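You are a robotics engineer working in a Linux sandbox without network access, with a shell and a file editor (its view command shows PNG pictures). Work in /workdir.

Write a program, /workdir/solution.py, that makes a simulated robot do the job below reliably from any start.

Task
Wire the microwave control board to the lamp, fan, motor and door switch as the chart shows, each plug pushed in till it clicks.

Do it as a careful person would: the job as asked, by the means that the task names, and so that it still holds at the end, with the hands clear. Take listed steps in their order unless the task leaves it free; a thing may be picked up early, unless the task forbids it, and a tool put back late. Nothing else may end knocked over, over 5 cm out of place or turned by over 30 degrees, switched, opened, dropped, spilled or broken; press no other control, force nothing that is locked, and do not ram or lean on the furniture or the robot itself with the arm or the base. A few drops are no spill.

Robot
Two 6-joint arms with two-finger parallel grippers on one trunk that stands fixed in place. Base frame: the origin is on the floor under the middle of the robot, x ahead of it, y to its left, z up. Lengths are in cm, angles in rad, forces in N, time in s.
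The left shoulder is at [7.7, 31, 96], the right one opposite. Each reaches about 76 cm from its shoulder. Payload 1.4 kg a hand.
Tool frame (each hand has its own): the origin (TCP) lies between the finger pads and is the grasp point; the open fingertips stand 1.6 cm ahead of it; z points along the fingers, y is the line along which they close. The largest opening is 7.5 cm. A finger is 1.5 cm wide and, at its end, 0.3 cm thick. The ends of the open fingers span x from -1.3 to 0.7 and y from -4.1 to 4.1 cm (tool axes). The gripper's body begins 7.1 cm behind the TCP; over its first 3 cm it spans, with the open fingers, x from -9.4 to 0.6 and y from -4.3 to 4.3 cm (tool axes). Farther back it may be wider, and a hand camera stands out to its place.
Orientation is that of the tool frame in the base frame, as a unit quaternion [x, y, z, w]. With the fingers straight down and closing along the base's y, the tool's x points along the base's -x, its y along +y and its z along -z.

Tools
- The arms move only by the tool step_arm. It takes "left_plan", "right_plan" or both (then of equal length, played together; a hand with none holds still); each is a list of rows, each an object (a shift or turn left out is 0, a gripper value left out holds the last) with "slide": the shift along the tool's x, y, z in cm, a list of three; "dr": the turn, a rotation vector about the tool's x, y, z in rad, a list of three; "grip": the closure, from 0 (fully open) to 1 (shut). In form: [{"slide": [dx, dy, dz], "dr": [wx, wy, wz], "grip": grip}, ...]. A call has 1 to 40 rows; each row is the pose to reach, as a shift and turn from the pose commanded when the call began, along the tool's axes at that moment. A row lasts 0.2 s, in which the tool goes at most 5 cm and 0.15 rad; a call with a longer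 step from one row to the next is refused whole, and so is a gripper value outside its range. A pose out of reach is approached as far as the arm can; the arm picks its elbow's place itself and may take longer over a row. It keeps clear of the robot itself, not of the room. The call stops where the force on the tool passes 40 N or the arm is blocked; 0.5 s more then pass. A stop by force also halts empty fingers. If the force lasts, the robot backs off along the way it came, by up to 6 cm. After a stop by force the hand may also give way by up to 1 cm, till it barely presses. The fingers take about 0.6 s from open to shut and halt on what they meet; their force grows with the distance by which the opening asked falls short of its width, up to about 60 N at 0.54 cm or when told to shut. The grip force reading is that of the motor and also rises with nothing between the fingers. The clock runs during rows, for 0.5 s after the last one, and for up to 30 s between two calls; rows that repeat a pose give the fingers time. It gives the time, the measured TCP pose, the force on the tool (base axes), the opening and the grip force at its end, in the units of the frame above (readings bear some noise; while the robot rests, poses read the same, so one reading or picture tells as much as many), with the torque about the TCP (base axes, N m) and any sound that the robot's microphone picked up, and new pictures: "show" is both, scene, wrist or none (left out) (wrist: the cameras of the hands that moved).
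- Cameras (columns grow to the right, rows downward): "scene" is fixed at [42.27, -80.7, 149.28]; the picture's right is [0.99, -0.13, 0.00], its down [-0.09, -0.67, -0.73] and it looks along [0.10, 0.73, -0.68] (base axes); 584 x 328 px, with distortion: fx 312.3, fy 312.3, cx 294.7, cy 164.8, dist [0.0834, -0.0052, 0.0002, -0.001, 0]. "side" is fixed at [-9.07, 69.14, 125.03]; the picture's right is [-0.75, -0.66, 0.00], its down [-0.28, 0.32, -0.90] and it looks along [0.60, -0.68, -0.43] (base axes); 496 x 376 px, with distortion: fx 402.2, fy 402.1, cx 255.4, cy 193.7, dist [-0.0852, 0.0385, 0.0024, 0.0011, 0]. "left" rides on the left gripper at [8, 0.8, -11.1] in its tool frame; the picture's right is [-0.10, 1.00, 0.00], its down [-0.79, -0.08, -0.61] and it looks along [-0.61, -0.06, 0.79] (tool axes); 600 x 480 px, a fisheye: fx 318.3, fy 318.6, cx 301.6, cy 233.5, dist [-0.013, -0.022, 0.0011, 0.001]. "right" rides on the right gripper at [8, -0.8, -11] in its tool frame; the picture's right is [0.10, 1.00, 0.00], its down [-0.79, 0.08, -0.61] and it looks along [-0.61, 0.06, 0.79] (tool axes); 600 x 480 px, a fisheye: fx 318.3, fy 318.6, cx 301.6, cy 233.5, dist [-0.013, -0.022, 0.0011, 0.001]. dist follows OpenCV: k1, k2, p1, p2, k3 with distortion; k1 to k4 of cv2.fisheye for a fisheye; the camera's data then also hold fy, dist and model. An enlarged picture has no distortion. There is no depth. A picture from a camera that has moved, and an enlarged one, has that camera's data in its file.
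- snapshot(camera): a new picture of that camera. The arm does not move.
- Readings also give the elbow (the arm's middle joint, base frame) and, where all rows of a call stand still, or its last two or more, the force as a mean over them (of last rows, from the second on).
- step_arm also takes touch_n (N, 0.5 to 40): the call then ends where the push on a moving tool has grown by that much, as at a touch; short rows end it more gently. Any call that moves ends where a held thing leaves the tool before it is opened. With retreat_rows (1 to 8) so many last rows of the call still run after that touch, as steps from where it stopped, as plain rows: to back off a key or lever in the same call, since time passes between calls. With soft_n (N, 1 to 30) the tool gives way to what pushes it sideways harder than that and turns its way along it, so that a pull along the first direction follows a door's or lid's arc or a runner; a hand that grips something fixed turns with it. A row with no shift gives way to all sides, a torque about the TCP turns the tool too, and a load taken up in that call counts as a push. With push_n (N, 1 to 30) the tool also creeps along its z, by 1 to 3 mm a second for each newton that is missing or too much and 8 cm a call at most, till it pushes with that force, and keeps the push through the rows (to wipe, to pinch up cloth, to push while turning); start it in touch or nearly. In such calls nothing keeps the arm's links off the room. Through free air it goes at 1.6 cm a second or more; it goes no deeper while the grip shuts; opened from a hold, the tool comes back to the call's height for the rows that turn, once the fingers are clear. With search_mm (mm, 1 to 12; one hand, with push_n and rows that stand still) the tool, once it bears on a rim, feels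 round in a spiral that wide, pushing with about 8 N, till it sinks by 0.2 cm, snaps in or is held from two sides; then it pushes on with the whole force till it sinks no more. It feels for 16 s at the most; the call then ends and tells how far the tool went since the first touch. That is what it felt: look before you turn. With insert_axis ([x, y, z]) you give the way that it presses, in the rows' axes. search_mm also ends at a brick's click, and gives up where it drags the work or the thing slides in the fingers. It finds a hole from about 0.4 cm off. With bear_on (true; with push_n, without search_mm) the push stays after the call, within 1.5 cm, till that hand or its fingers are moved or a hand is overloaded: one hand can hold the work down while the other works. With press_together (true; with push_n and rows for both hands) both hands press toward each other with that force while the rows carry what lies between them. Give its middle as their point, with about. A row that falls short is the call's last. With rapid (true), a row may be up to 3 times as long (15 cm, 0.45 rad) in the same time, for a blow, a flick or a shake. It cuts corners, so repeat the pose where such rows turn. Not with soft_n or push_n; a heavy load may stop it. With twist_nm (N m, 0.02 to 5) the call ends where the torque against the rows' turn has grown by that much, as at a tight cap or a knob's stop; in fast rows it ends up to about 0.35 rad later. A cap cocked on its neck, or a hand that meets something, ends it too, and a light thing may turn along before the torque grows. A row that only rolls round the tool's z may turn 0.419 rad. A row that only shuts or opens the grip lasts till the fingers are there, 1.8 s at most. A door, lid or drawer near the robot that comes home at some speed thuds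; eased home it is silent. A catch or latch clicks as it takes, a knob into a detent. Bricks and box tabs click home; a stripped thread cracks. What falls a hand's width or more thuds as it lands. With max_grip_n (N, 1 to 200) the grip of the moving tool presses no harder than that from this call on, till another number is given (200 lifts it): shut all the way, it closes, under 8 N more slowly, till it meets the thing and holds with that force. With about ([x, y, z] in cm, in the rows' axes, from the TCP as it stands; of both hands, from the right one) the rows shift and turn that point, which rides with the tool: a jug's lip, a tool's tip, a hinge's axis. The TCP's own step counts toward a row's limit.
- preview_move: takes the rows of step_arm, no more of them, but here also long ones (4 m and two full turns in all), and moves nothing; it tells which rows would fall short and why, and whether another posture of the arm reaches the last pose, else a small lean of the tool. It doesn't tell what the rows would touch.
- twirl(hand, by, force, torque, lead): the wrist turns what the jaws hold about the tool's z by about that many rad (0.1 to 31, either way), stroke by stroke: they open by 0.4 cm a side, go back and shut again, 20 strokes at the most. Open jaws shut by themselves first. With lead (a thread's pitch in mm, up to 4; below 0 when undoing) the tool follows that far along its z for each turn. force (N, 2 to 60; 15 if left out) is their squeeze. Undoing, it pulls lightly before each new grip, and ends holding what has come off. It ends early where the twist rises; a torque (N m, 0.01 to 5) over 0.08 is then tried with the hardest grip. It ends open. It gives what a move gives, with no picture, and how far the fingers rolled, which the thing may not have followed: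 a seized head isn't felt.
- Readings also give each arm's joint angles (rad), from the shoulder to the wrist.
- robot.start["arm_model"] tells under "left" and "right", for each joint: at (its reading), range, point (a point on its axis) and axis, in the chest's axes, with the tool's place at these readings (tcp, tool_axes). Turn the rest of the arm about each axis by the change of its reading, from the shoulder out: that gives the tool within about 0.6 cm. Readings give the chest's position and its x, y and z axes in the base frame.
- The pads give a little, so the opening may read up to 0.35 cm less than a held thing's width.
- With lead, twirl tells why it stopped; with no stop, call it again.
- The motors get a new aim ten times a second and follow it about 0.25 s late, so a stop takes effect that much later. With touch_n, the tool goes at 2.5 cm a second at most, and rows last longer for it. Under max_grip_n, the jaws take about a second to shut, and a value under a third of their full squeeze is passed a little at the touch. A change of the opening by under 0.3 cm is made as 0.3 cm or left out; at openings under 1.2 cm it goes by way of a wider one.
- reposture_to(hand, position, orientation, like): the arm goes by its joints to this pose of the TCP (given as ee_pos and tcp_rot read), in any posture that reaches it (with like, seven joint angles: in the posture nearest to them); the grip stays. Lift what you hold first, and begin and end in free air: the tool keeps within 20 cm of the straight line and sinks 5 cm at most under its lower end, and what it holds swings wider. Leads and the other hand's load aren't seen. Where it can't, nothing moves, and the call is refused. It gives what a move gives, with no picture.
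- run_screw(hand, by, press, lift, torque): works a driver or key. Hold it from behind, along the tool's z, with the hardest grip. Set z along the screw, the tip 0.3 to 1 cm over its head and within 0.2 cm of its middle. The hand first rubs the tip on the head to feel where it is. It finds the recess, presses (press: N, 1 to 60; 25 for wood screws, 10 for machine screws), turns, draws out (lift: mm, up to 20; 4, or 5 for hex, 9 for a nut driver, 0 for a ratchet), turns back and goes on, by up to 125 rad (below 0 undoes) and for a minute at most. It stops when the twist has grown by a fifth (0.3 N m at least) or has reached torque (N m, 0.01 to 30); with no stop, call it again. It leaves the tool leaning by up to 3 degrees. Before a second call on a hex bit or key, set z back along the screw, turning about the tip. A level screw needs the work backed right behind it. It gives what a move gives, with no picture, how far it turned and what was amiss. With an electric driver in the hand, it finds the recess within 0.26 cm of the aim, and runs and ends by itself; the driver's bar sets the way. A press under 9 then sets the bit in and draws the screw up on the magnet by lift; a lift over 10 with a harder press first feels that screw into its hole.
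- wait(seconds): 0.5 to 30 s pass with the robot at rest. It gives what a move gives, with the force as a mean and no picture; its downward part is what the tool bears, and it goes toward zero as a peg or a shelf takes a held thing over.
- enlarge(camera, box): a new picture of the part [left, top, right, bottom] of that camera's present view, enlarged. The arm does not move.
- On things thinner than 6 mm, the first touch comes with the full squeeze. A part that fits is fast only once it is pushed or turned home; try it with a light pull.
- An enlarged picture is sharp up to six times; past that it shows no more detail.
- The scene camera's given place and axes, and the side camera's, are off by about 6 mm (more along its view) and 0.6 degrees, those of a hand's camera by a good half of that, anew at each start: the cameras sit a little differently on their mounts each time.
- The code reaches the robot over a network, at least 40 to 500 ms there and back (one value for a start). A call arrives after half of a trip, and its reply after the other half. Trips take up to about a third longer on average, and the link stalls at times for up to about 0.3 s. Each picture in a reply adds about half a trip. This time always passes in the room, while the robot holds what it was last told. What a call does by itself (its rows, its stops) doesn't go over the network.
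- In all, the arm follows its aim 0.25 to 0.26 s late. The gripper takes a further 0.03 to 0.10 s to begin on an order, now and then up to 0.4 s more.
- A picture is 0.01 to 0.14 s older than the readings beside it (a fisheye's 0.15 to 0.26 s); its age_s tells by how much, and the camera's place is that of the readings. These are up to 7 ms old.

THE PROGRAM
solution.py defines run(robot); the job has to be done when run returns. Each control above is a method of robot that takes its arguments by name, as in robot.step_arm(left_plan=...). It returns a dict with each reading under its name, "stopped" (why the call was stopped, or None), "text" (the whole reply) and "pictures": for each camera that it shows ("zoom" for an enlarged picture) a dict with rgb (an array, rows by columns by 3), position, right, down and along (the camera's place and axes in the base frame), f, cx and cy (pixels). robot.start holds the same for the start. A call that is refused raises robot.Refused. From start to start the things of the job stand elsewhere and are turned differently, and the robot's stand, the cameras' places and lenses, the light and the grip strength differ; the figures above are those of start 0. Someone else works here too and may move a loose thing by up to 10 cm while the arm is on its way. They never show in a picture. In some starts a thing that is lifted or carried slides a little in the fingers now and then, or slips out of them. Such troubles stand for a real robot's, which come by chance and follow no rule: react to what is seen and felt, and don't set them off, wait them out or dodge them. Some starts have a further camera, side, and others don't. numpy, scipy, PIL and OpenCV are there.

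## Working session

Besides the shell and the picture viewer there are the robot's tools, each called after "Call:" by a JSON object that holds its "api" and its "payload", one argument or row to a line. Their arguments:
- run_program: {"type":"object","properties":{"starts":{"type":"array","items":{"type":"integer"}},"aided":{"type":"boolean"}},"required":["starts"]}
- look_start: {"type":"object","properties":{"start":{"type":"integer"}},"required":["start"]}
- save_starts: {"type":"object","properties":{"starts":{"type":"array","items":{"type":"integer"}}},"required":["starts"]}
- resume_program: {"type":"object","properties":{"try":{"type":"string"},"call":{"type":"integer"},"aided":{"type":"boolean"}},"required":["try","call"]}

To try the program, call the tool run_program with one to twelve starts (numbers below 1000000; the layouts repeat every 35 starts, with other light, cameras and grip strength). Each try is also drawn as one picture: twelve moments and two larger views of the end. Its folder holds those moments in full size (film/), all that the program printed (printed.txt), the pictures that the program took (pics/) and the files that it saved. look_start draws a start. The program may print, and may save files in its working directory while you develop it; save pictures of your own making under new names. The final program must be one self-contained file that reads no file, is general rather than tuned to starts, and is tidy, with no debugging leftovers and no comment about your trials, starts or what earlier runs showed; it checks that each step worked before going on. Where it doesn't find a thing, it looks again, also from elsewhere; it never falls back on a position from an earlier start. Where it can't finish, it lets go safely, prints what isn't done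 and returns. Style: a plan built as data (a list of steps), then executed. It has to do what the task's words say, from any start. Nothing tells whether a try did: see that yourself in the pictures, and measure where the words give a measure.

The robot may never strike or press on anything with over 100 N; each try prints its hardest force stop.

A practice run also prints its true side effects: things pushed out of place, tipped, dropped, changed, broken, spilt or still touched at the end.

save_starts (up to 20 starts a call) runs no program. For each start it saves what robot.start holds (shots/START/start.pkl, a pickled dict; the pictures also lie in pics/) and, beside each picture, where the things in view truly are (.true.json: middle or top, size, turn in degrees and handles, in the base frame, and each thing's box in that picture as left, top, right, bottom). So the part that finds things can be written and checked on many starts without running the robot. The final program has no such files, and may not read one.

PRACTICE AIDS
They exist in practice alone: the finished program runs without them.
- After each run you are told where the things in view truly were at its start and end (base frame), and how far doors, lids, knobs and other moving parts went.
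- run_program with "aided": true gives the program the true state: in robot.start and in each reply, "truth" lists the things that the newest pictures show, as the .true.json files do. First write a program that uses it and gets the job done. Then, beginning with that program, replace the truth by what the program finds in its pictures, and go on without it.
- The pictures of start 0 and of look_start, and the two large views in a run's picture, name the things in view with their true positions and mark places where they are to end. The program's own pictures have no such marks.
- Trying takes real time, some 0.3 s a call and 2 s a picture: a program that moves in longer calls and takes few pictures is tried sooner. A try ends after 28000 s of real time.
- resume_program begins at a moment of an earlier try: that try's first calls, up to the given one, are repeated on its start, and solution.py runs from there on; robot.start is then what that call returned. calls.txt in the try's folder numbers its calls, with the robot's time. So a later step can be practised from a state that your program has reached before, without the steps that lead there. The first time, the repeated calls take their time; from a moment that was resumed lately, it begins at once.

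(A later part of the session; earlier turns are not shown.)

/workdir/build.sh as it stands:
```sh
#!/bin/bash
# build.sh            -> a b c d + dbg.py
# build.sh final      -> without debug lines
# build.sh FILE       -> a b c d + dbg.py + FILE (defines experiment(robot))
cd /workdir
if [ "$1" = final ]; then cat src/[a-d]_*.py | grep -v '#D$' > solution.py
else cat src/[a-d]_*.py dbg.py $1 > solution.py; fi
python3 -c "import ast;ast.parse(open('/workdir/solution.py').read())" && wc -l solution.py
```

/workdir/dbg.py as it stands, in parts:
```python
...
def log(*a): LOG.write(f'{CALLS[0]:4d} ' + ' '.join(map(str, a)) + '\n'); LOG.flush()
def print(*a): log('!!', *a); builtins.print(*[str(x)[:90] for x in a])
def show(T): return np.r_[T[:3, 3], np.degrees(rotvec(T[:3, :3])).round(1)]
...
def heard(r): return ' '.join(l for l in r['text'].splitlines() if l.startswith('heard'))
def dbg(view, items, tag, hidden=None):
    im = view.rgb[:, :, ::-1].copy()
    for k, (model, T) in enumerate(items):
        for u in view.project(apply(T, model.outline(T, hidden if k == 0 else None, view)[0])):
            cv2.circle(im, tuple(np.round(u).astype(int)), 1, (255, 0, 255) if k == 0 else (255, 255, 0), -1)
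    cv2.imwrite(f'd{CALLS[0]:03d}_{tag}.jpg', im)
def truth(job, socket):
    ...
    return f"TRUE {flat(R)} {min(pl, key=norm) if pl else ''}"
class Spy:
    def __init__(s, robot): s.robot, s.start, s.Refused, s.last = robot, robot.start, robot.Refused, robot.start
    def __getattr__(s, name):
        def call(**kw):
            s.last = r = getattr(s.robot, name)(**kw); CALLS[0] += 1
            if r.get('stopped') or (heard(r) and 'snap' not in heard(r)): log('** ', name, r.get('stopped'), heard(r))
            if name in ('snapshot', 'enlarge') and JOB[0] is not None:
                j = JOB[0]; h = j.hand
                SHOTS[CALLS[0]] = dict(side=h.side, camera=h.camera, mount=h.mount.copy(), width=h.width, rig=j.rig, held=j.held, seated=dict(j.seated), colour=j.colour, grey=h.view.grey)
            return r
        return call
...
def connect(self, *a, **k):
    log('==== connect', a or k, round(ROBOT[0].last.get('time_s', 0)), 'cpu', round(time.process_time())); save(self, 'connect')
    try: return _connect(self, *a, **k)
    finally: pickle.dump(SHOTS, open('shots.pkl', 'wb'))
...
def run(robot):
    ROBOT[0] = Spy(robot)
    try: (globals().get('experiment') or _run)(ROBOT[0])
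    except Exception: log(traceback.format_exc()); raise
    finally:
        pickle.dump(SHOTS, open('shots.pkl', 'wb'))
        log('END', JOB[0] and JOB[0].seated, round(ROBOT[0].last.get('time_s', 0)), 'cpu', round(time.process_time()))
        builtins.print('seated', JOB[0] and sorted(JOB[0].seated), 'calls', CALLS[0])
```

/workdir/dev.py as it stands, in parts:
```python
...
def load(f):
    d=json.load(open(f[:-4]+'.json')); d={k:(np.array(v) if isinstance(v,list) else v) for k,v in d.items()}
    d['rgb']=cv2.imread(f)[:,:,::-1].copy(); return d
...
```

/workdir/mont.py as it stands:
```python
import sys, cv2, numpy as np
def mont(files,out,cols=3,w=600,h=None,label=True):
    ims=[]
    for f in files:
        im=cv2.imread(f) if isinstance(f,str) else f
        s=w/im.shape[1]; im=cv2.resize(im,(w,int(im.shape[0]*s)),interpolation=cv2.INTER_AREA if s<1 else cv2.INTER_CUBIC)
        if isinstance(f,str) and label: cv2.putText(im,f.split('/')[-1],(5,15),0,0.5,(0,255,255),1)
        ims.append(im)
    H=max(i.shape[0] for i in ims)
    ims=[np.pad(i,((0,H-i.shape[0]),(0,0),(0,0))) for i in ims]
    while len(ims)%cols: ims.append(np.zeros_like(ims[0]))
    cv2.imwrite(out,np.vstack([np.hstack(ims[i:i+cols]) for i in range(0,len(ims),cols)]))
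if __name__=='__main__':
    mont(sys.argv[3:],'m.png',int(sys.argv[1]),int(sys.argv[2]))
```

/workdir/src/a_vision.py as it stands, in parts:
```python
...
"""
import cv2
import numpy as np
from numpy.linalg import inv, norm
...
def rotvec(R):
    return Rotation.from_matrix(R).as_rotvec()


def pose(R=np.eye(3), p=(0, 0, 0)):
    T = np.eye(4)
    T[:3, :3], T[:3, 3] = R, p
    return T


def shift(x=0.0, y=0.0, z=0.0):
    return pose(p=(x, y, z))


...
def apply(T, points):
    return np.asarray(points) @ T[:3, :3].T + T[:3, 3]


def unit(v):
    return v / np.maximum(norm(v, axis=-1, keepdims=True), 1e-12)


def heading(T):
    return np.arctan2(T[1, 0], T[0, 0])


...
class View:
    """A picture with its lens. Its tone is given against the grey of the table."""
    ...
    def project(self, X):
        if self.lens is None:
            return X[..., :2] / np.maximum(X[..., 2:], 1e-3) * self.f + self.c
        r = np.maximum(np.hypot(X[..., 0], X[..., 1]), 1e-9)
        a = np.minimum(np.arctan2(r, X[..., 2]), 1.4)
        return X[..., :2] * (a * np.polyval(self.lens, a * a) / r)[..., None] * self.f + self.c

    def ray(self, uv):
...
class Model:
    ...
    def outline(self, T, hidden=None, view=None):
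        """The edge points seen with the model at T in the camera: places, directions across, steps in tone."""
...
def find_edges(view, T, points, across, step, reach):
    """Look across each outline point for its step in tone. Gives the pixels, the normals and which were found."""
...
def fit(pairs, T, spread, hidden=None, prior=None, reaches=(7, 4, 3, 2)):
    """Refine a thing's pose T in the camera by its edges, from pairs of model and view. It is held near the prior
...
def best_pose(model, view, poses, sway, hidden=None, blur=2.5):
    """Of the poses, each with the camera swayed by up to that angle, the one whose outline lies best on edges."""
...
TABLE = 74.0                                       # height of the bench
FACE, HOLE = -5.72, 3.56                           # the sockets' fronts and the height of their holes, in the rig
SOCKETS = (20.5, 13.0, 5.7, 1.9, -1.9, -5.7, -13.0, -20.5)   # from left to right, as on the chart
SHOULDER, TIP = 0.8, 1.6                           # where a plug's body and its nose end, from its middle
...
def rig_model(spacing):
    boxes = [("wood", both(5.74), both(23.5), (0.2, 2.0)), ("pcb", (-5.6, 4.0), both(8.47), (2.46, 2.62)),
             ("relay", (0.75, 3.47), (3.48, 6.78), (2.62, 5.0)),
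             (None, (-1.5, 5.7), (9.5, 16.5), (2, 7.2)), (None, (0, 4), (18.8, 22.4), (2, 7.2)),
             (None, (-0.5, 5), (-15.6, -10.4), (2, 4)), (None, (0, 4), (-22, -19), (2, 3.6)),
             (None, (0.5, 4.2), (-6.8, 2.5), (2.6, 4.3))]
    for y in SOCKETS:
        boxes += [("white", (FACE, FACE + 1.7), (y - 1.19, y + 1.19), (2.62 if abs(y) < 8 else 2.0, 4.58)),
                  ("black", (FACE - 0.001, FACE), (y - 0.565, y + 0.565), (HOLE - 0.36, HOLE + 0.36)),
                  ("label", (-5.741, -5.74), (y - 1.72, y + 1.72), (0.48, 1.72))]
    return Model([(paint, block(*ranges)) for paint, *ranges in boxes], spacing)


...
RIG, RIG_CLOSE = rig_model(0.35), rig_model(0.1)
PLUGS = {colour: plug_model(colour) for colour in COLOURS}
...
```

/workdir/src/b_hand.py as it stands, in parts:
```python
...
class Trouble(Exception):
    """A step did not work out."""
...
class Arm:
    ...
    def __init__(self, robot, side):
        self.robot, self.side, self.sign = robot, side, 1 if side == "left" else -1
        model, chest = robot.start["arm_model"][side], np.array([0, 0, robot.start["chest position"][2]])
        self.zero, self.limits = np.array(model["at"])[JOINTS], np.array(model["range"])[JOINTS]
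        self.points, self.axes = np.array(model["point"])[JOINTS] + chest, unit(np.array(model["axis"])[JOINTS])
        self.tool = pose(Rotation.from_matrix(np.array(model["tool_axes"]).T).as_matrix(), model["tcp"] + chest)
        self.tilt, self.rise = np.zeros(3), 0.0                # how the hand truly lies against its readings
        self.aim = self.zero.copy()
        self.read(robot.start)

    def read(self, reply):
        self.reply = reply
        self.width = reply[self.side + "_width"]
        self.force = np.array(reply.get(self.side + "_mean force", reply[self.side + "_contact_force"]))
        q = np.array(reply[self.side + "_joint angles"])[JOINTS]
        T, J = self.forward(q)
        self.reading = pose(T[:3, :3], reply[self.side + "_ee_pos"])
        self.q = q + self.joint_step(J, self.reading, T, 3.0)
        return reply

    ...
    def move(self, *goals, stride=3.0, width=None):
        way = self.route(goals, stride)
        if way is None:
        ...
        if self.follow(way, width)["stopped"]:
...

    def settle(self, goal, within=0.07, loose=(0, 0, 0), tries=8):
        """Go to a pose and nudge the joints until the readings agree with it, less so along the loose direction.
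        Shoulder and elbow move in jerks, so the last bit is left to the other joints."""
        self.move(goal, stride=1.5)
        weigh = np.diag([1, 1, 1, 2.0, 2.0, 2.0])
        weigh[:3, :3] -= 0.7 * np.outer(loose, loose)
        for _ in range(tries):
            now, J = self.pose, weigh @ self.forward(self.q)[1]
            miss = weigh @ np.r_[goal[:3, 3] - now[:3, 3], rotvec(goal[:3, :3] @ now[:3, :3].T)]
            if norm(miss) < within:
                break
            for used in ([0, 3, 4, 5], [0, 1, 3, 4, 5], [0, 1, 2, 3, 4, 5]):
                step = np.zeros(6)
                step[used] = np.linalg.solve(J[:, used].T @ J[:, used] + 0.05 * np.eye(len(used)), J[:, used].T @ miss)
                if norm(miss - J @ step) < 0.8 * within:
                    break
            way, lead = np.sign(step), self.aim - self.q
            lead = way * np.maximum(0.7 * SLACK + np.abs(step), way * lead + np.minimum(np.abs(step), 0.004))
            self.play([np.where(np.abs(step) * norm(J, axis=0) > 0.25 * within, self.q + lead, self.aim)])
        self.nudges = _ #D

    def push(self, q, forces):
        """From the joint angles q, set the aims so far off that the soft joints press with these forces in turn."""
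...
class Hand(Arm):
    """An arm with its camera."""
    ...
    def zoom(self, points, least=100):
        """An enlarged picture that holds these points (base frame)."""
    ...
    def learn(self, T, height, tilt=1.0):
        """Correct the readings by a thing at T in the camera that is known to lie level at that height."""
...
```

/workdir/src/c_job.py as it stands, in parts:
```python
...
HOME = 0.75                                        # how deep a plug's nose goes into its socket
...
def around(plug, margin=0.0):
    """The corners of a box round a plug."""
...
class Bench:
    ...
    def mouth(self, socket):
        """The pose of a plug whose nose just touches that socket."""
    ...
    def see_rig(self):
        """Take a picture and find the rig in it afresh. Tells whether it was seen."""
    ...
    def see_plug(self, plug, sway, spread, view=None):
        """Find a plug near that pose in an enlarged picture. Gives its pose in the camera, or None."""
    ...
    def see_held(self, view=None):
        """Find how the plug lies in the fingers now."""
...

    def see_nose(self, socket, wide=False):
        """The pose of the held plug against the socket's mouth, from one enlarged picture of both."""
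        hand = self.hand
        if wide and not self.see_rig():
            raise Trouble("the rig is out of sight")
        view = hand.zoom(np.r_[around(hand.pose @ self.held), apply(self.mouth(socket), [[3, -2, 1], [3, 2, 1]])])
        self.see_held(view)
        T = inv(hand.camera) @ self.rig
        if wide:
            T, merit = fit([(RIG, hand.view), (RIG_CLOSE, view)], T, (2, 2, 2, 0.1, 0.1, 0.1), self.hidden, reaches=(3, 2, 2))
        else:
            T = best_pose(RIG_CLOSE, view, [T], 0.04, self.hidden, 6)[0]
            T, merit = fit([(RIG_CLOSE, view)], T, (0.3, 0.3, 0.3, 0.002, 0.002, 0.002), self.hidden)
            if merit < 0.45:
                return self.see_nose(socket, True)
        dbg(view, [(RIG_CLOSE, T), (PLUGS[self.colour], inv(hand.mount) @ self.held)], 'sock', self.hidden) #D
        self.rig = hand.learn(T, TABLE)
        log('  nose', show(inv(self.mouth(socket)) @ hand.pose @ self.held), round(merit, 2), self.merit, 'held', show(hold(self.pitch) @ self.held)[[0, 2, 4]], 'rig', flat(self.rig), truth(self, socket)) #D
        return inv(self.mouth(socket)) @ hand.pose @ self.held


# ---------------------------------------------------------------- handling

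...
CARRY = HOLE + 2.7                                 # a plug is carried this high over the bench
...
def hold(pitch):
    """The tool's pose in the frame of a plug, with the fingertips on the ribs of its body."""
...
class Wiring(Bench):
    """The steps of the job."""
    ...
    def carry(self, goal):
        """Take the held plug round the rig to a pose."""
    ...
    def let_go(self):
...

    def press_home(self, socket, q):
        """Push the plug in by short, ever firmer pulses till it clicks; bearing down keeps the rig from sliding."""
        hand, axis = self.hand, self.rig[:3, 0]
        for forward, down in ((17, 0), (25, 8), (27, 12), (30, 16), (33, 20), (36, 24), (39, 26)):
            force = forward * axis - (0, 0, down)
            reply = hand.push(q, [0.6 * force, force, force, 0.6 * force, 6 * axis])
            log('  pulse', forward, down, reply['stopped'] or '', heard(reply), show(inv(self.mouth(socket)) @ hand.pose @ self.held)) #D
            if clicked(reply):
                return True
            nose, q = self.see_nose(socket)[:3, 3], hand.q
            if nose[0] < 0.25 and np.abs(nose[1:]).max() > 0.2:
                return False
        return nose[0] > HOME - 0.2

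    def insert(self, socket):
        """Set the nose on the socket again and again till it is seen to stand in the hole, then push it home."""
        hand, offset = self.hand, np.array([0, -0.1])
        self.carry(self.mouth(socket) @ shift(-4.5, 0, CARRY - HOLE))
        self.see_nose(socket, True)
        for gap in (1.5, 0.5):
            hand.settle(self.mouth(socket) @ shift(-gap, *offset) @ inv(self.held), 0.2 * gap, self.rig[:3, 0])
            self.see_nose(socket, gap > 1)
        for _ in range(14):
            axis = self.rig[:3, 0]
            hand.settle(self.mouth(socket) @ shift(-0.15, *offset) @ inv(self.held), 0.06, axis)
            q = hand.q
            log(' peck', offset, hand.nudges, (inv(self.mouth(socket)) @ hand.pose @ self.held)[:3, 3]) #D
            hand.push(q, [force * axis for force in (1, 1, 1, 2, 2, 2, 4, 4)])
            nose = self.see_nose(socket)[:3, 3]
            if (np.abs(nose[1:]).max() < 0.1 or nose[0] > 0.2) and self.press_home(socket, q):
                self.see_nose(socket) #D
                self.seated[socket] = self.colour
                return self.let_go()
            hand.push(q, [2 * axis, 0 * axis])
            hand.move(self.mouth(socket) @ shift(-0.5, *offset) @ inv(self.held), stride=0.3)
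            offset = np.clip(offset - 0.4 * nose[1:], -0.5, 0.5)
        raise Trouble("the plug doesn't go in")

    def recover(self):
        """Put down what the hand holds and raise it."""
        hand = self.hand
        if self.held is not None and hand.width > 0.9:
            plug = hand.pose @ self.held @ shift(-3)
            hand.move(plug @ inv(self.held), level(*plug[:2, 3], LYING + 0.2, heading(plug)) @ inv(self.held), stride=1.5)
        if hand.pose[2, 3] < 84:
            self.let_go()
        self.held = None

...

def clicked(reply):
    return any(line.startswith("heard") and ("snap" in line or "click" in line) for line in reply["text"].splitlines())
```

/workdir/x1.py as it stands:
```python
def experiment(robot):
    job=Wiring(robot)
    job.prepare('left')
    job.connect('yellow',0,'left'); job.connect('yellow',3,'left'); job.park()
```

```bash
cd /workdir; wc -l src/*; head -75 runs/019_start0/log.txt | cut -c1-190
```

```text
  413 src/a_vision.py
  224 src/b_hand.py
  414 src/c_job.py
   22 src/d_plan.py
 1073 total
   1    lag left [ 1 -5  0  2 11 -3]
   3 left mount [  7.99   0.78 -11.09] [  8.06   1.18 -11.59]
   5   rig [ 51.09  -3.96 -11.8 ] 0.0 0.82 [ 1.04 -2.42] 0.45
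   5 ==== connect ('yellow', 0, 'left') 0 cpu 3
   6    lag left [ 1 -5 -3 -2  1  2]
   7   rig [ 49.95  -3.92 -11.7 ] 0.71 0.71 [ 1.36 -1.76] 0.89
   8   spot [51.77 24.91 74.66] 1.0 [ 52.14  24.84  74.86   0.7    1.2  -21.5 ]
   9   spot [53.62 29.42 74.66] 1.0 [ 53.91  29.35  74.85   0.4    1.   -21.  ]
   9  take left [ 52.28  24.77 -21.5 ] 0.44 ready
  10    lag left [ 4  1 -5  4  1 -2]
  12   down 4 [ 52.55  25.05 -21.7 ] miss [ 0.06  0.3  -3.62 -0.    0.3  -0.1 ] 1.0 0
  14   down 1.2 [ 52.46  25.34 -21.4 ] miss [-0.06  0.26 -1.08  0.   -0.2   0.3 ] 0.99 0
  16   down 0 [ 52.4   25.33 -21.4 ] miss [-0.06  0.04 -0.01 -0.   -0.1   0.1 ] 0.99 0
  19   held [-0.02 -0.02 -0.03  0.6   0.9  -0.  ] 1.4 0.95
  20    lag left [ 3 -2 -4  5  2  1]
  22   rig [ 50.44  -4.04 -11.9 ] 0.88 0.88 [ 0.64 -1.47] 0.45
  23   nose [-5.19 -0.03  2.63 -0.7   0.6   0.2 ] 0.86 0.95 held [-0.04 -0.02  1.1 ] rig [ 50.42  -4.01 -12.  ] TRUE [51.8 -3.4 -8. ] [-5.15 -0.04  2.64]
  25   rig [ 50.68  -3.59 -11.8 ] 0.89 0.89 [ 0.63 -1.64] 0.51
  26   nose [-1.81 -0.35 -0.24  0.2   0.3   0.3 ] 0.87 0.95 held [-0.04 -0.02  1.2 ] rig [ 50.65  -3.55 -11.9 ] TRUE [51.8 -3.4 -8. ] [-1.67 -0.36 -0.26]
  30   nose [-0.63  0.01 -0.08 -0.1  -0.   -0.3 ] 0.78 0.99 held [-0.07  0.    1.2 ] rig [ 50.93  -3.52 -11.7 ] TRUE [51.8 -3.4 -8. ] [-0.3  -0.06 -0.26]
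  39  peck [ 0.  -0.1] 7 [-0.39  0.02 -0.03]
  41   nose [-0.21 -0.03  0.13 -0.1   0.4  -0.2 ] 0.52 0.97 held [-0.09  0.02  1.4 ] rig [ 50.93  -3.54 -11.7 ] TRUE [51.8 -3.4 -8. ] [-0.   -0.02  0.04]
  52  peck [ 0.01 -0.15] 7 [-0.39  0.05 -0.09]
  54   nose [-0.17 -0.01  0.11 -0.1   0.3  -0.5 ] 0.67 0.97 held [-0.08  0.01  1.3 ] rig [ 50.99  -3.46 -11.4 ] TRUE [51.8 -3.4 -8. ] [-0.   -0.02  0.04]
  62  peck [ 0.02 -0.19] 5 [-0.28 -0.02 -0.22]
  64   nose [-0.29  0.1  -0.16  0.1   0.1   0.1 ] 0.82 0.97 held [-0.09  0.01  1.2 ] rig [ 50.97  -3.53 -11.7 ] TRUE [51.8 -3.4 -8. ] [-0.02  0.08 -0.26]
  75  peck [-0.03 -0.13] 7 [-0.34 -0.1  -0.2 ]
  77   nose [-0.25  0.08 -0.22  0.1   0.2   0.2 ] 0.84 0.97 held [-0.08  0.01  1.2 ] rig [ 50.84  -3.57 -11.9 ] TRUE [51.8 -3.4 -8. ] [-0.02  0.08 -0.36]
  88  peck [-0.06 -0.04] 7 [-0.24 -0.13 -0.03]
  90   nose [-0.18 -0.02  0.15 -0.2   0.    0.3 ] 0.72 0.97 held [-0.09  0.01  1.4 ] rig [ 50.9   -3.59 -11.9 ] TRUE [51.9 -3.4 -8. ] [-0.   -0.02 -0.06]
 101  peck [-0.05 -0.1 ] 7 [-0.33 -0.06 -0.04]
 103   nose [-0.18  0.    0.15 -0.1  -0.1  -0.3 ] 0.72 0.99 held [-0.09  0.02  1.3 ] rig [ 50.99  -3.53 -11.6 ] TRUE [51.9 -3.4 -8. ] [-0.   -0.02 -0.06]
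 114  peck [-0.05 -0.16] 7 [-0.31 -0.12 -0.03]
 116   nose [-0.16 -0.    0.16 -0.    0.3   0.1 ] 0.74 0.97 held [-0.08  0.01  1.2 ] rig [ 50.97  -3.55 -11.6 ] TRUE [51.9 -3.4 -8. ] [-0.   -0.02 -0.06]
 127  peck [-0.05 -0.22] 7 [-0.33 -0.14 -0.07]
 129   nose [-0.17 -0.    0.15  0.1  -0.1  -0.1 ] 0.73 0.97 held [-0.09  0.02  1.2 ] rig [ 50.96  -3.61 -11.7 ] TRUE [51.9 -3.4 -8. ] [-0.   -0.02 -0.06]
 140  peck [-0.05 -0.28] 7 [-0.3  -0.09 -0.04]
 142   nose [-0.13  0.    0.14 -0.1  -0.2  -0.1 ] 0.73 0.97 held [-0.07  0.01  1.  ] rig [ 51.05  -3.58 -11.4 ] TRUE [51.9 -3.4 -8. ] [ 0.1  -0.01 -0.06]
 153  peck [-0.05 -0.34] 7 [-0.25 -0.1  -0.05]
 155   nose [-0.12  0.    0.15 -0.1   0.1   0.  ] 0.73 0.97 held [-0.07  0.01  0.9 ] rig [ 51.13  -3.53 -11.2 ] TRUE [51.9 -3.4 -8. ] [ 0.1  -0.01 -0.06]
 166  peck [-0.05 -0.4 ] 7 [-0.26 -0.08 -0.06]
 168   nose [-0.09  0.    0.13 -0.1  -0.2   0.  ] 0.73 0.97 held [-0.07  0.    0.8 ] rig [ 51.21  -3.51 -11.  ] TRUE [51.9 -3.4 -8. ] [ 0.1  -0.01 -0.06]
 179  peck [-0.05 -0.45] 7 [-0.19 -0.18 -0.08]
 181   nose [-0.1  -0.01  0.15  0.2   0.2   0.2 ] 0.74 0.97 held [-0.11  0.03  1.1 ] rig [ 51.09  -3.55 -11.3 ] TRUE [51.9 -3.4 -8. ] [ 0.1  -0.01 -0.06]
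 192  peck [-0.05 -0.5 ] 7 [-0.18  0.03 -0.1 ]
 194   nose [-0.08  0.01  0.13 -0.   -0.3  -0.2 ] 0.72 0.97 held [-0.1   0.03  0.9 ] rig [ 51.26  -3.43 -10.9 ] TRUE [51.9 -3.4 -8. ] [ 0.1  -0.01 -0.06]
 205  peck [-0.05 -0.5 ] 7 [-0.16  0.02 -0.09]
 207   nose [-0.09  0.    0.14 -0.   -0.1   0.1 ] 0.72 0.97 held [-0.1   0.03  0.9 ] rig [ 51.28  -3.43 -10.9 ] TRUE [51.9 -3.4 -8. ] [ 0.1  -0.01 -0.06]
 209 !! yellow plug: the plug doesn't go in; trying again
 210    lag left [  3   4  -2 -16   4   3]
 214    lag left [-1 -5 -5 -2 -3  3]
 215   rig [ 49.97  -3.89 -12.  ] 0.75 0.75 [ 1.27 -2.02] 0.99
 216   spot [43.49 18.72 74.66] 0.91 [ 43.9   18.76  74.89   1.     0.5  -16.6 ]
 217   spot [53.64 29.29 74.66] 1.0 [ 53.91  29.35  74.91   1.     1.1  -10.9 ]
 217  take left [ 44.    18.63 -16.6 ] 0.44 ready
 218    lag left [ 3 -7  2 -1 -1  1]
 220   down 4 [ 44.63  18.48 -16.9 ] miss [ 0.74 -0.03 -3.39 -0.1  -0.4  -0.4 ] 1.0 0
 222   down 1.2 [ 44.53  18.49 -16.9 ] miss [ 0.04  0.05 -1.01  0.   -0.4   0.  ] 0.97 0
 229   down 0 [ 44.6  18.7 -16.6] miss [0.   0.2  0.12 0.5  0.1  0.6 ] 0.99 5
 232   held [ 0.01 -0.02  0.13  0.5   2.7  -1.3 ] 1.4 1.0
 235   rig [ 50.5   -4.07 -12.1 ] 0.88 0.88 [ 0.61 -1.58] 0.47
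 236   nose [-5.16  0.21  2.7  -0.6   1.3   0.6 ] 0.86 0.94 held [-0.07  0.18  3.2 ] rig [ 50.46  -4.02 -12.  ] TRUE [51.9 -3.4 -8. ] [-5.08  0.18  2.64]
 238   rig [ 50.57  -3.84 -12.2 ] 0.89 0.89 [ 0.49 -1.65] 0.53
 239   nose [-1.91 -0.36 -0.23  0.    0.2  -0.1 ] 0.87 0.94 held [-0.02  0.15  2.9 ] rig [ 50.54  -3.79 -12.3 ] TRUE [51.9 -3.4 -8. ] [-1.77 -0.37 -0.26]
 242   nose [-0.73 -0.26 -0.07 -0.1  -0.   -1.4 ] 0.71 0.99 held [-0.02  0.15  2.8 ] rig [ 51.11  -3.55 -11.6 ] TRUE [51.9 -3.4 -8. ] [-0.37 -0.27 -0.26]
 251  peck [ 0.  -0.1] 7 [-0.33 -0.   -0.22]
 253   nose [-0.37 -0.05 -0.29 -0.3   0.7   0.  ] 0.8 0.97 held [-0.03  0.16  2.9 ] rig [ 51.26  -3.52 -11.4 ] TRUE [51.9 -3.4 -8. ] [ 0.01 -0.12 -0.46]
 264  peck [0.02 0.02] 7 [-0.4  -0.04 -0.04]
 266   nose [-0.27  0.1  -0.09  0.2   0.5   0.2 ] 0.81 0.99 held [0.01 0.13 2.9 ] rig [ 51.13  -3.6  -11.6 ] TRUE [51.9 -3.4 -8. ] [-0.02  0.08 -0.16]
 277  peck [-0.02  0.05] 7 [-0.39 -0.1   0.02]
 279   nose [-0.2   0.03  0.16 -0.    0.2   0.3 ] 0.75 0.99 held [-0.01  0.14  2.9 ] rig [ 51.1   -3.59 -11.6 ] TRUE [51.9 -3.4 -8. ] [ 0.1  -0.01  0.04]
 290  peck [-0.03 -0.01] 7 [-0.37  0.07 -0.03]
 292   nose [-0.2   0.03  0.15 -0.1   0.3   0.1 ] 0.76 0.99 held [-0.02  0.15  2.9 ] rig [ 51.17  -3.49 -11.4 ] TRUE [51.9 -3.4 -8. ] [-0.   -0.02  0.04]
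 303  peck [-0.04 -0.07] 7 [-0.32 -0.08 -0.05]
 305   nose [-0.2   0.04  0.16 -0.1   0.1   0.2 ] 0.75 0.97 held [-0.01  0.14  2.8 ] rig [ 51.18  -3.51 -11.3 ] TRUE [51.9 -3.4 -8. ] [ 0.1  -0.01 -0.06]
```

```bash
cd /workdir; cd runs/019_start0 && python3 ../../mont.py 3 600 d026_sock.jpg d041_sock.jpg d077_sock.jpg && head -50 calls.txt | tr '\n' ';'; ls -la --time-style=full-iso d0*.jpg d1[0-2]*.jpg| awk '{print $7,$9}' | head -20; ls pics | wc -l
```

```text
1 3.5 s step_arm;2 3.8 s snapshot;3 4.1 s enlarge;4 7.0 s step_arm;5 7.3 s snapshot;6 11.9 s step_arm;7 12.1 s snapshot;8 12.6 s enlarge;9 13.6 s enlarge;10 17.0 s step_arm;11 19.3 s step_arm;12 19.5 s enlarge;13 21.7 s step_arm;14 21.9 s enlarge;15 23.8 s step_arm;16 24.0 s enlarge;17 25.8 s step_arm;18 27.5 s step_arm;19 27.7 s enlarge;20 31.2 s step_arm;21 31.5 s enlarge;22 31.9 s snapshot;23 32.3 s enlarge;24 34.9 s step_arm;25 35.1 s snapshot;26 35.6 s enlarge;27 37.6 s step_arm;28 38.5 s step_arm;29 39.6 s step_arm;30 39.8 s enlarge;31 41.8 s step_arm;32 42.8 s step_arm;33 43.7 s step_arm;34 44.6 s step_arm;35 45.5 s step_arm;36 46.5 s step_arm;37 47.4 s step_arm;38 48.4 s step_arm;39 49.3 s step_arm;40 51.7 s step_arm;41 51.9 s enlarge;42 53.3 s step_arm;43 55.2 s step_arm;44 57.0 s step_arm;45 57.9 s step_arm;46 58.8 s step_arm;47 59.9 s step_arm;48 60.8 s step_arm;49 61.7 s step_arm;50 62.7 s step_arm;11:37:02.870686114 d023_sock.jpg
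11:37:08.702317012 d026_sock.jpg
11:37:14.835343710 d030_sock.jpg
11:37:27.962871272 d041_sock.jpg
11:37:42.505596112 d054_sock.jpg
11:37:55.163027123 d064_sock.jpg
11:38:10.314689339 d077_sock.jpg
11:38:26.602690117 d090_sock.jpg
12:09:19.184026759 d1010_sock.jpg
12:09:50.285339284 d1023_sock.jpg
12:10:15.785811022 d1036_sock.jpg
11:38:41.249038407 d103_sock.jpg
12:10:41.821033838 d1049_sock.jpg
12:11:09.577681578 d1062_sock.jpg
12:11:38.482785342 d1075_sock.jpg
12:12:42.531306910 d1110_sock.jpg
12:12:50.291195763 d1113_sock.jpg
12:13:07.632493403 d1122_sock.jpg
12:13:32.739096635 d1133_sock.jpg
12:14:02.470021838 d1146_sock.jpg
478
```

View /workdir/runs/019_start0/m.png

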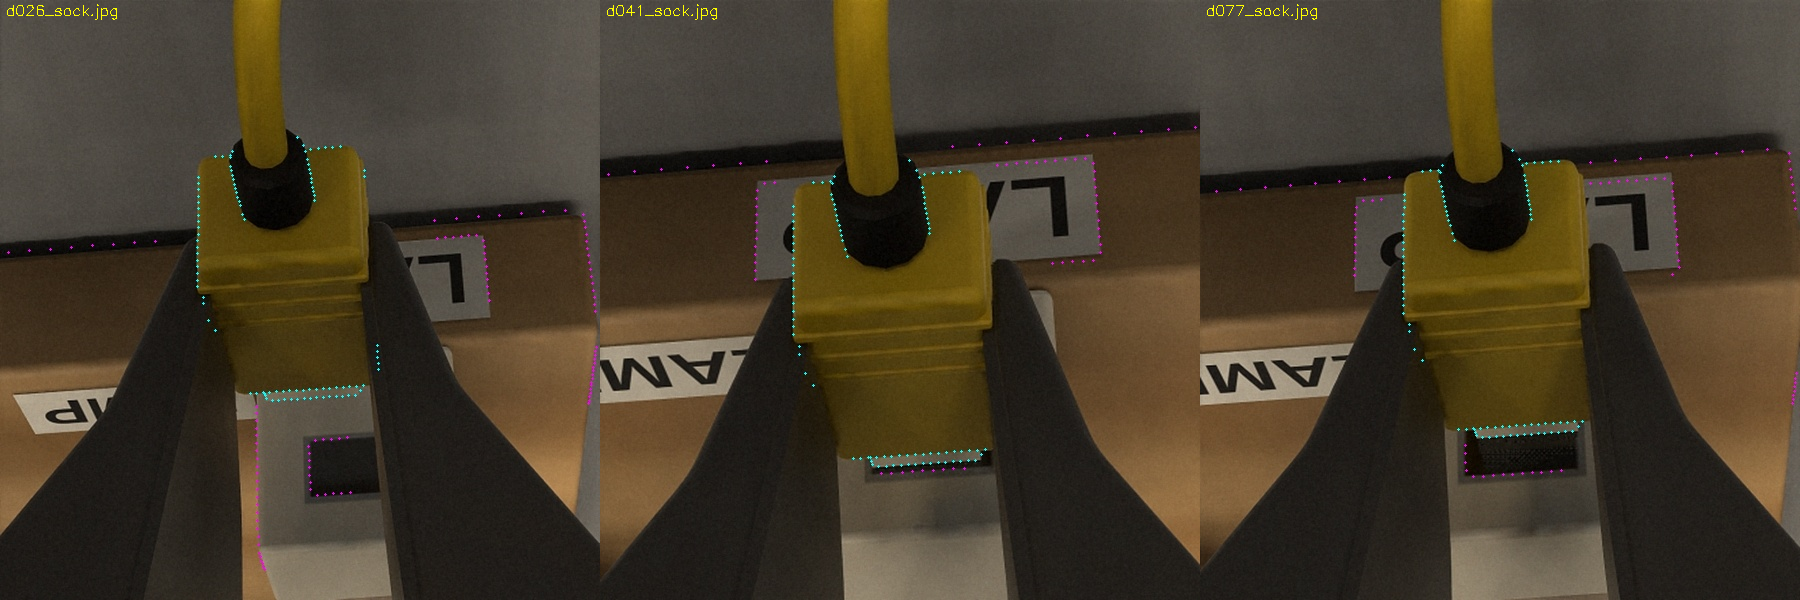

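```bash
cd /workdir && cat > off.py <<'E'
# offline helpers
import pickle, json, glob, re, sys, os
src=''.join(open(f).read() for f in sorted(glob.glob('/workdir/src/[a-d]_*.py')))
exec('\n'.join(l for l in src.split('\n') if not l.endswith('#D')))
np.set_printoptions(suppress=True,precision=2,linewidth=200,legacy='1.25')
def show(T): return np.r_[T[:3,3],np.degrees(rotvec(T[:3,:3])).round(1)]
def flat(T): return np.r_[T[:2, 3], np.degrees(heading(T)).round(1)]
def rundir(r): return glob.glob(f'/workdir/runs/{r:03d}_*')[0] if isinstance(r,int) else r
def pic(r,n,grey=None):
    f=glob.glob(f'{rundir(r)}/pics/{n:03d}_*.png')[0]
    d=json.load(open(f[:-4]+'.json')); d['rgb']=cv2.imread(f)[:,:,::-1].copy()
    return View(d,grey)
def shots(r): return pickle.load(open(rundir(r)+'/shots.pkl','rb'))
def bench(r,n,S=None):
    s=(S or shots(r))[n]; j=Wiring.__new__(Wiring); h=Hand.__new__(Hand)
    h.side=s['side']; h.sign=1 if s['side']=='left' else -1; h.mount=s['mount']; h.width=s['width']; h.tilt=np.zeros(3); h.rise=0.; h.points=np.array([[7.7,31*h.sign,96]]); h.reading=s['camera']@inv(s['mount'])
    j.hand=h; j.rig=s['rig']; j.held=s['held']; j.seated=s['seated']; j.colour=s['colour']
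    v=pic(r,n); 
    if v.lens is None: v=pic(r,n,s['grey'])
    h.view=v
    return j,v
def draw(view,items,hidden=None):
    im=view.rgb[:,:,::-1].copy()
    for k,(model,T) in enumerate(items):
        for u in view.project(apply(T,model.outline(T,hidden if k==0 else None,view)[0])):
            cv2.circle(im,tuple(np.round(u).astype(int)),1,(255,0,255) if k==0 else (255,255,0),-1)
    return im
E
cat > t8.py <<'E'
exec(open('off.py').read())
S=shots(19); rows=[]
for l in open(rundir(19)+'/log.txt'):
    m=re.match(r'\s*(\d+)\s+nose.*TRUE \[(.*?)\] \[(.*?)\]',l)
    if m: rows.append((int(m[1]),np.array(m[3].split(),float)))
res={}
for n,t in rows[:70]:
    j,v=bench(19,n,S); h=j.hand
    j.held=h.mount@j.see_plug(h.pose@j.held,0.03,(0.3,0.3,0.3,0.02,0.05,0.02),v)
    # rig from truth offset
    P=h.pose@j.held; M=j.mouth(0); M[:3,3]=P[:3,3]-M[:3,:3]@t
    T=inv(h.camera)@M@inv(shift(FACE-TIP,SOCKETS[0],HOLE))
    pts,ac,st=RIG_CLOSE.outline(T,j.hidden,v)
    uv,nn,f=find_edges(v,T,pts,ac,st,4*v.scale)
    # metric residual: intersect with plane x=const of the point
    eye=inv(T)[:3,3]; d=v.ray(uv)@T[:3,:3]; Q=eye+d*((pts[:,0]-eye[0])/d[:,0])[:,None]
    g={}
    for p,q,a in zip(pts[f],Q[f],ac[f]):
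        k=('y',round(p[0],1),round(p[1]-20.5,2)) if abs(a[1])>0.7 else ('z',round(p[0],1),round(p[2],2))
        g.setdefault(k,[]).append((q-p)[1 if k[0]=='y' else 2])
    for k,x in g.items():
        if len(x)>=3: res.setdefault(k,[]).append(np.median(x))
for k in sorted(res): print(k,len(res[k]),np.percentile(res[k],[25,50,75]).round(3).tolist())
E
python3 t8.py
```

```text
Traceback (most recent call last):
  File "/workdir/t8.py", line 8, in <module>
    j,v=bench(19,n,S); h=j.hand
        ~~~~~^^^^^^^^
  File "<string>", line 18, in bench
  File "<string>", line 10, in pic
IndexError: list index out of range
```

```bash
cd /workdir && ls runs/019_start0/pics | head -40 | tr '\n' ' '; ls runs/019_start0/pics | tail -8| tr '\n' ' '; du -sh runs/019_start0; df -h . | tail -1; cat runs/019_start0/pics/023_zoom.json
```

```text
000_left.json 000_left.png 000_right.json 000_right.png 000_scene.json 000_scene.png 000_side.json 000_side.png 002_left.json 002_left.png 003_zoom.json 003_zoom.png 006_left.json 006_left.png 008_left.json 008_left.png 010_zoom.json 010_zoom.png 011_zoom.json 011_zoom.png 015_zoom.json 015_zoom.png 017_zoom.json 017_zoom.png 019_zoom.json 019_zoom.png 023_zoom.json 023_zoom.png 026_zoom.json 026_zoom.png 027_left.json 027_left.png 028_zoom.json 028_zoom.png 030_left.json 030_left.png 031_zoom.json 031_zoom.png 036_zoom.json 036_zoom.png 976_zoom.json 976_zoom.png 989_zoom.json 989_zoom.png 991_zoom.json 991_zoom.png 993_zoom.json 993_zoom.png 135M	runs/019_start0
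/dev/vda        252G  2.0G   80G   3% /
{"position": [40.83, 30.99, 84.3], "right": [0.447, 0.8946, 0.0036], "down": [0.4344, -0.2205, 0.8732], "along": [0.782, -0.3887, -0.4872], "f": 1814.8, "cx": 391.0, "cy": 539.0, "age_s": 0.184}
```

```bash
cd /workdir && python3 - <<'E'
s=open('off.py').read()
s=s.replace('''    f=glob.glob(f'{rundir(r)}/pics/{n:03d}_*.png')[0]
''','''    files=sorted([f for f in glob.glob(f'{rundir(r)}/pics/*.png') if not os.path.basename(f).startswith('000')],key=lambda f:int(os.path.basename(f).split('_')[0]))
    keys=sorted(shots(r)); f=files[keys.index(n)+len(files)-len(keys)]
''').replace("def shots(r)","import functools\n@functools.cache\ndef shots(r)")
open('off.py','w').write(s)
E
python3 t8.py
```

```text
('y', -5.7, -1.72) 54 [-0.074, 0.008, 0.034]
('y', -5.7, -1.19) 6 [-0.074, -0.011, 0.001]
('y', -5.7, -0.57) 16 [-0.086, -0.02, 0.021]
('y', -5.7, 1.19) 1 [0.072, 0.072, 0.072]
('y', -5.7, 1.72) 68 [-0.076, -0.042, -0.008]
('y', -5.7, 3.0) 5 [-0.049, -0.037, -0.027]
('z', -5.7, 0.2) 60 [-0.081, 0.044, 0.099]
('z', -5.7, 0.48) 64 [-0.038, 0.018, 0.091]
('z', -5.7, 1.72) 36 [-0.068, -0.052, 0.007]
('z', -5.7, 2.0) 1 [-0.015, -0.015, -0.015]
('z', -5.7, 3.2) 4 [-0.004, 0.046, 0.063]
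('z', -5.7, 3.92) 52 [-0.077, -0.045, -0.02]
```

```bash
cd /workdir && python3 - <<'E'
s=open('src/a_vision.py').read()
s=s.replace('''(y - 1.72, y + 1.72), (0.48, 1.72))]''','''(y - 1.695, y + 1.695), (0.53, 1.7))]''')
open('src/a_vision.py','w').write(s)
E
cat > t9.py <<'E'
exec(open('off.py').read())
S=shots(19); rows=[]
for l in open(rundir(19)+'/log.txt'):
    m=re.match(r'\s*(\d+)\s+nose.*TRUE \[(.*?)\] \[(.*?)\]',l)
    if m: rows.append((int(m[1]),np.array(m[3].split(),float)))
for n,t in rows[:60:3]:
    j,v=bench(19,n,S); h=j.hand
    j.held=h.mount@j.see_plug(h.pose@j.held,0.03,(0.3,0.3,0.3,0.02,0.05,0.02),v)
    T=best_pose(RIG_CLOSE, v, [inv(h.camera) @ j.rig], 0.04, j.hidden, 6)[0]
    T,m=fit([(RIG_CLOSE,v)],T,(0.3, 0.3, 0.3, 0.002, 0.002, 0.002),j.hidden)
    M=T@shift(FACE-TIP,SOCKETS[0],HOLE); nose=(inv(M)@inv(h.mount)@j.held)[:3,3]; ray=unit(np.array([TIP,0,0])-inv(M)[:3,3])
    print(n,nose,(nose-ray*nose[0]/ray[0]),t,round(m,2))
E
python3 t9.py
```

```text
23 [-5.33  0.02  2.7 ] [ 0.   -0.36 -0.25] [-5.15 -0.04  2.64] 0.91
41 [ 0.05 -0.05 -0.01] [ 0.   -0.05  0.02] [-0.   -0.02  0.04] 0.76
77 [-0.24  0.07 -0.24] [ 0.    0.05 -0.37] [-0.02  0.08 -0.36] 0.76
116 [ 0.07 -0.02 -0.02] [ 0.   -0.01  0.02] [-0.   -0.02 -0.06] 0.58
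155 [ 0.12 -0.02 -0.04] [ 0.   -0.01  0.03] [ 0.1  -0.01 -0.06] 0.58
194 [ 0.15 -0.01 -0.06] [0.   0.   0.02] [ 0.1  -0.01 -0.06] 0.58
239 [-2.05 -0.34 -0.17] [ 0.   -0.44 -1.08] [-1.77 -0.37 -0.26] 0.9
266 [-0.34  0.07 -0.05] [ 0.    0.05 -0.22] [-0.02  0.08 -0.16] 0.61
305 [0.03 0.02 0.04] [0.   0.02 0.06] [ 0.1  -0.01 -0.06] 0.68
344 [0.1  0.03 0.02] [0.   0.04 0.06] [ 0.1  -0.01 -0.06] 0.65
383 [0.14 0.03 0.02] [0.   0.04 0.09] [ 0.2   0.01 -0.06] 0.64
422 [ 0.15  0.02 -0.01] [0.   0.03 0.07] [ 0.2   0.01 -0.06] 0.67
458 [-1.78 -0.48 -0.41] [ 0.   -0.61 -1.23] [-1.62 -0.35 -0.36] 0.77
484 [ 0.01  0.03 -0.02] [ 0.    0.03 -0.01] [-0.24  0.04  0.04] 0.74
507 [ 0.03 -0.12  0.05] [ 0.   -0.12  0.07] [ 0.11 -0.05  0.04] 0.7
546 [ 0.05 -0.09  0.  ] [ 0.   -0.08  0.03] [ 0.21 -0.03 -0.06] 0.55
585 [ 0.1  -0.06  0.02] [ 0.   -0.05  0.07] [-0.15 -0.16 -0.06] 0.64
624 [ 0.1  -0.04 -0.02] [ 0.   -0.03  0.03] [-0.05 -0.14 -0.06] 0.57
675 [-1.75 -0.37 -0.29] [ 0.   -0.46 -1.14] [-1.83 -0.44 -0.36] 0.81
705 [ 0.08 -0.01 -0.01] [ 0.   -0.01  0.03] [-0.17 -0.06  0.04] 0.75
```

```bash
cd /workdir && python3 - <<'E'
s=open('src/c_job.py').read()
a=s.index("    def see_nose(self"); b=s.index("# ---------------------------------------------------------------- handling")
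s=s[:a]+'''    def nose(self, socket):
        """Where the held plug is, from the place where it would just touch that socket."""
        return (inv(self.mouth(socket)) @ self.hand.pose @ self.held)[:3, 3]

    def see_nose(self, socket, known=None):
        """See the held plug and the socket in one enlarged picture. Their range comes from a wide picture as well,
        or from knowing that one coordinate of the nose is zero: x when it touches, z when it is in the hole."""
        hand = self.hand
        if known is None and not self.see_rig():
            raise Trouble("the rig is out of sight")
        view = hand.zoom(np.r_[around(hand.pose @ self.held), apply(self.mouth(socket), [[3, -2, 1], [3, 2, 1]])])
        self.see_held(view)
        T = inv(hand.camera) @ self.rig
        if known is None:
            T, merit = fit([(RIG, hand.view), (RIG_CLOSE, view)], T, (2, 2, 2, 0.1, 0.1, 0.1), self.hidden, reaches=(3, 2, 2))
        else:
            T = best_pose(RIG_CLOSE, view, [T], 0.04, self.hidden, 6)[0]
            T, merit = fit([(RIG_CLOSE, view)], T, (0.3, 0.3, 0.3, 0.002, 0.002, 0.002), self.hidden)
        dbg(view, [(RIG_CLOSE, T), (PLUGS[self.colour], inv(hand.mount) @ self.held)], 'sock', self.hidden) #D
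        if known is not None and merit < 0.4:
            return self.see_nose(socket)
        self.rig = hand.learn(T, TABLE)
        free = self.nose(socket) #D
        if known is not None:
            ray = np.array([TIP, 0, 0]) - (inv(self.mouth(socket)) @ hand.camera)[:3, 3]
            self.rig = hand.learn(T @ shift(*ray * self.nose(socket)[known] / ray[known]), TABLE, 0)
        log('  nose', known, show(inv(self.mouth(socket)) @ hand.pose @ self.held), round(free[0], 2), round(merit, 2), self.merit, 'held', show(hold(self.pitch) @ self.held)[[0, 2, 4]], 'rig', flat(self.rig), truth(self, socket)) #D
        return self.nose(socket)


'''+s[b:]
a=s.index("    def press_home(self"); b=s.index("    def recover(self")
s=s[:a]+'''    def press_home(self, socket, q):
        """Push the plug in by short, ever firmer pulses till it clicks; bearing down keeps the rig from sliding."""
        hand, axis, clicks = self.hand, self.rig[:3, 0], self.hand.clicks
        for forward, down in ((15, 3), (25, 10), (27, 14), (30, 17), (33, 20), (36, 24), (39, 26)):
            force = forward * axis - (0, 0, down)
            reply = hand.push(q, [0.6 * force, force, force, 0.6 * force, 6 * axis])
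            log('  pulse', forward, down, reply['stopped'] or '', heard(reply), show(inv(self.mouth(socket)) @ hand.pose @ self.held)) #D
            if hand.clicks > clicks:
                return True
            (depth, aside, _), q = self.see_nose(socket, 2), hand.q
            if depth < -0.2 or abs(aside) > 0.2:
                return False
        depth, *aside = self.see_nose(socket)
        return depth > HOME - 0.25 and norm(aside) < 0.25

    def insert(self, socket):
        """Set the nose on the socket again and again till it is seen to stand in the hole, then push it home."""
        hand, offset = self.hand, np.array([0, 0.0])
        self.carry(self.mouth(socket) @ shift(-4.5, 0, CARRY - HOLE))
        for gap in (1.3, 0.5):
            self.see_nose(socket)
            hand.settle(self.mouth(socket) @ shift(-gap) @ inv(self.held), 0.2 * gap, self.rig[:3, 0])
        self.see_nose(socket)
        for _ in range(10):
            axis = self.rig[:3, 0]
            hand.settle(self.mouth(socket) @ shift(-0.2, *offset) @ inv(self.held), 0.07, axis)
            q = hand.q
            log(' peck', offset, hand.nudges, self.nose(socket)) #D
            hand.push(q, [force * axis for force in (1, 1, 2, 2, 4, 4)])
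            miss = self.see_nose(socket, 0)[1:] - (0, 0.04)
            if (np.abs(miss) < 0.11).all() and self.press_home(socket, q):
                self.see_nose(socket, 2) #D
                self.seated[socket] = self.colour
                return self.let_go()
            hand.push(hand.q, [2 * axis, 0 * axis])
            hand.move(self.mouth(socket) @ shift(-0.6, *offset) @ inv(self.held), stride=0.4)
            offset = np.clip(offset - 0.4 * miss, -0.4, 0.4)
        raise Trouble("the plug doesn't go in")

'''+s[b:]
s=s[:s.index("\n\ndef clicked(")]
open('src/c_job.py','w').write(s)
s=open('src/b_hand.py').read()
s=s.replace("        self.aim = self.zero.copy()\n","        self.aim, self.clicks = self.zero.copy(), 0\n")
s=s.replace("        self.reply = reply\n","        self.reply = reply\n        self.clicks += bool(re.search(r\"heard:.*(snap|click)\", reply[\"text\"]))\n")
s=s.replace("loose=(0, 0, 0), tries=8","loose=(0, 0, 0), tries=5")
open('src/b_hand.py','w').write(s)
s=open('src/a_vision.py').read()
s=s.replace("import cv2\n","import re\n\nimport cv2\n",1)
open('src/a_vision.py','w').write(s)
s=open('dbg.py').read()
s=s.replace("def print(*a): log('!!', *a); builtins.print(*[str(x)[:90] for x in a])","""TROUBLES = [0, 3]; MAXCALLS = [700]
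class Abort(Exception): pass
def print(*a):
    log('!!', *a); builtins.print(*[str(x)[:90] for x in a]); TROUBLES[0] += 1
    if TROUBLES[0] > TROUBLES[1]: raise Abort""")
s=s.replace("            s.last = r = getattr","            if CALLS[0] > MAXCALLS[0] or os.path.exists('/workdir/STOP'): raise Abort\n            s.last = r = getattr")
s=s.replace("    except Exception: log","    except Abort: builtins.print('aborted')\n    except Exception: log")
s=s.replace("round(ROBOT[0].last.get('time_s', 0))","round(ROBOT[0].time)").replace("CALLS[0] += 1\n","CALLS[0] += 1; s.time = r.get('time_s', s.time)\n").replace("class Spy:\n","class Spy:\n    time = 0\n")
s=s.replace("'cpu', round(time.process_time()))","'cpu', round(time.process_time()), time.strftime('%H:%M:%S'))")
open('dbg.py','w').write(s)
E
python3 -c "
import pickle;s=pickle.load(open('/workdir/shots/0/start.pkl','rb'));print(s.keys())"; sed -i 's/    job=Wiring(robot)/    job=Wiring(robot); MAXCALLS[0]=220; TROUBLES[1]=0/' x1.py; ./build.sh x1.py
```

```text
dict_keys(['stopped', 'text', 'time_s', 'left_ee_pos', 'left_tcp_rot', 'left_contact_force', 'left_torque', 'left_width', 'left_grasp_force', 'left_joint angles', 'left_elbow', 'right_ee_pos', 'right_tcp_rot', 'right_contact_force', 'right_torque', 'right_width', 'right_grasp_force', 'right_joint angles', 'right_elbow', 'chest position', 'chest axes', 'pictures', 'arm_model'])
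1160 solution.py
```

Call:
{"api": "run_program", "payload": {
  "starts": [0],
  "aided": true
}}

```text
start 0: the program ran to its end; ended at 113 s after 87 calls; force stops 0; side effects: none; picture: runs/020_start0/film.png
truly, at the start (base frame, cm): yellow harness lead middle [43.0, 30.6, 74.2]; yellow harness plug middle [53.7, 29.7, 74.6], turned -108.0 degrees; yellow harness plug middle [52.2, 25.2, 74.6], turned -108.0 degrees; blue harness lead middle [48.6, 43.8, 74.2]; blue harness plug middle [59.3, 43.0, 74.6], turned -108.0 degrees; blue harness plug middle [57.8, 38.4, 74.6], turned -108.0 degrees; red harness lead middle [58.8, -46.8, 74.2]; red harness plug middle [67.5, -40.5, 74.6], turned -67.0 degrees; red harness plug middle [69.4, -44.9, 74.6], turned -67.0 degrees; green harness lead middle [46.0, -31.3, 74.2]; green harness plug middle [56.8, -30.5, 74.6], turned -99.0 degrees; green harness plug middle [56.0, -35.3, 74.6], turned -99.0 degrees
truly, at the end (base frame, cm): yellow harness lead middle [39.9, 10.0, 76.0]; yellow harness plug middle [46.1, -0.5, 77.6], turned -99.0 degrees; yellow harness plug middle [49.0, 17.8, 77.5], turned -98.0 degrees; blue harness lead middle [48.6, 43.8, 74.2]; blue harness plug middle [59.3, 43.0, 74.6], turned -108.0 degrees; blue harness plug middle [57.8, 38.4, 74.6], turned -108.0 degrees; red harness lead middle [58.8, -46.8, 74.2]; red harness plug middle [67.5, -40.5, 74.6], turned -67.0 degrees; red harness plug middle [69.4, -44.9, 74.6], turned -67.0 degrees; green harness lead middle [46.0, -31.3, 74.2]; green harness plug middle [56.8, -30.5, 74.6], turned -99.0 degrees; green harness plug middle [56.0, -35.3, 74.6], turned -99.0 degrees
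seated [0, 3] calls 87
```

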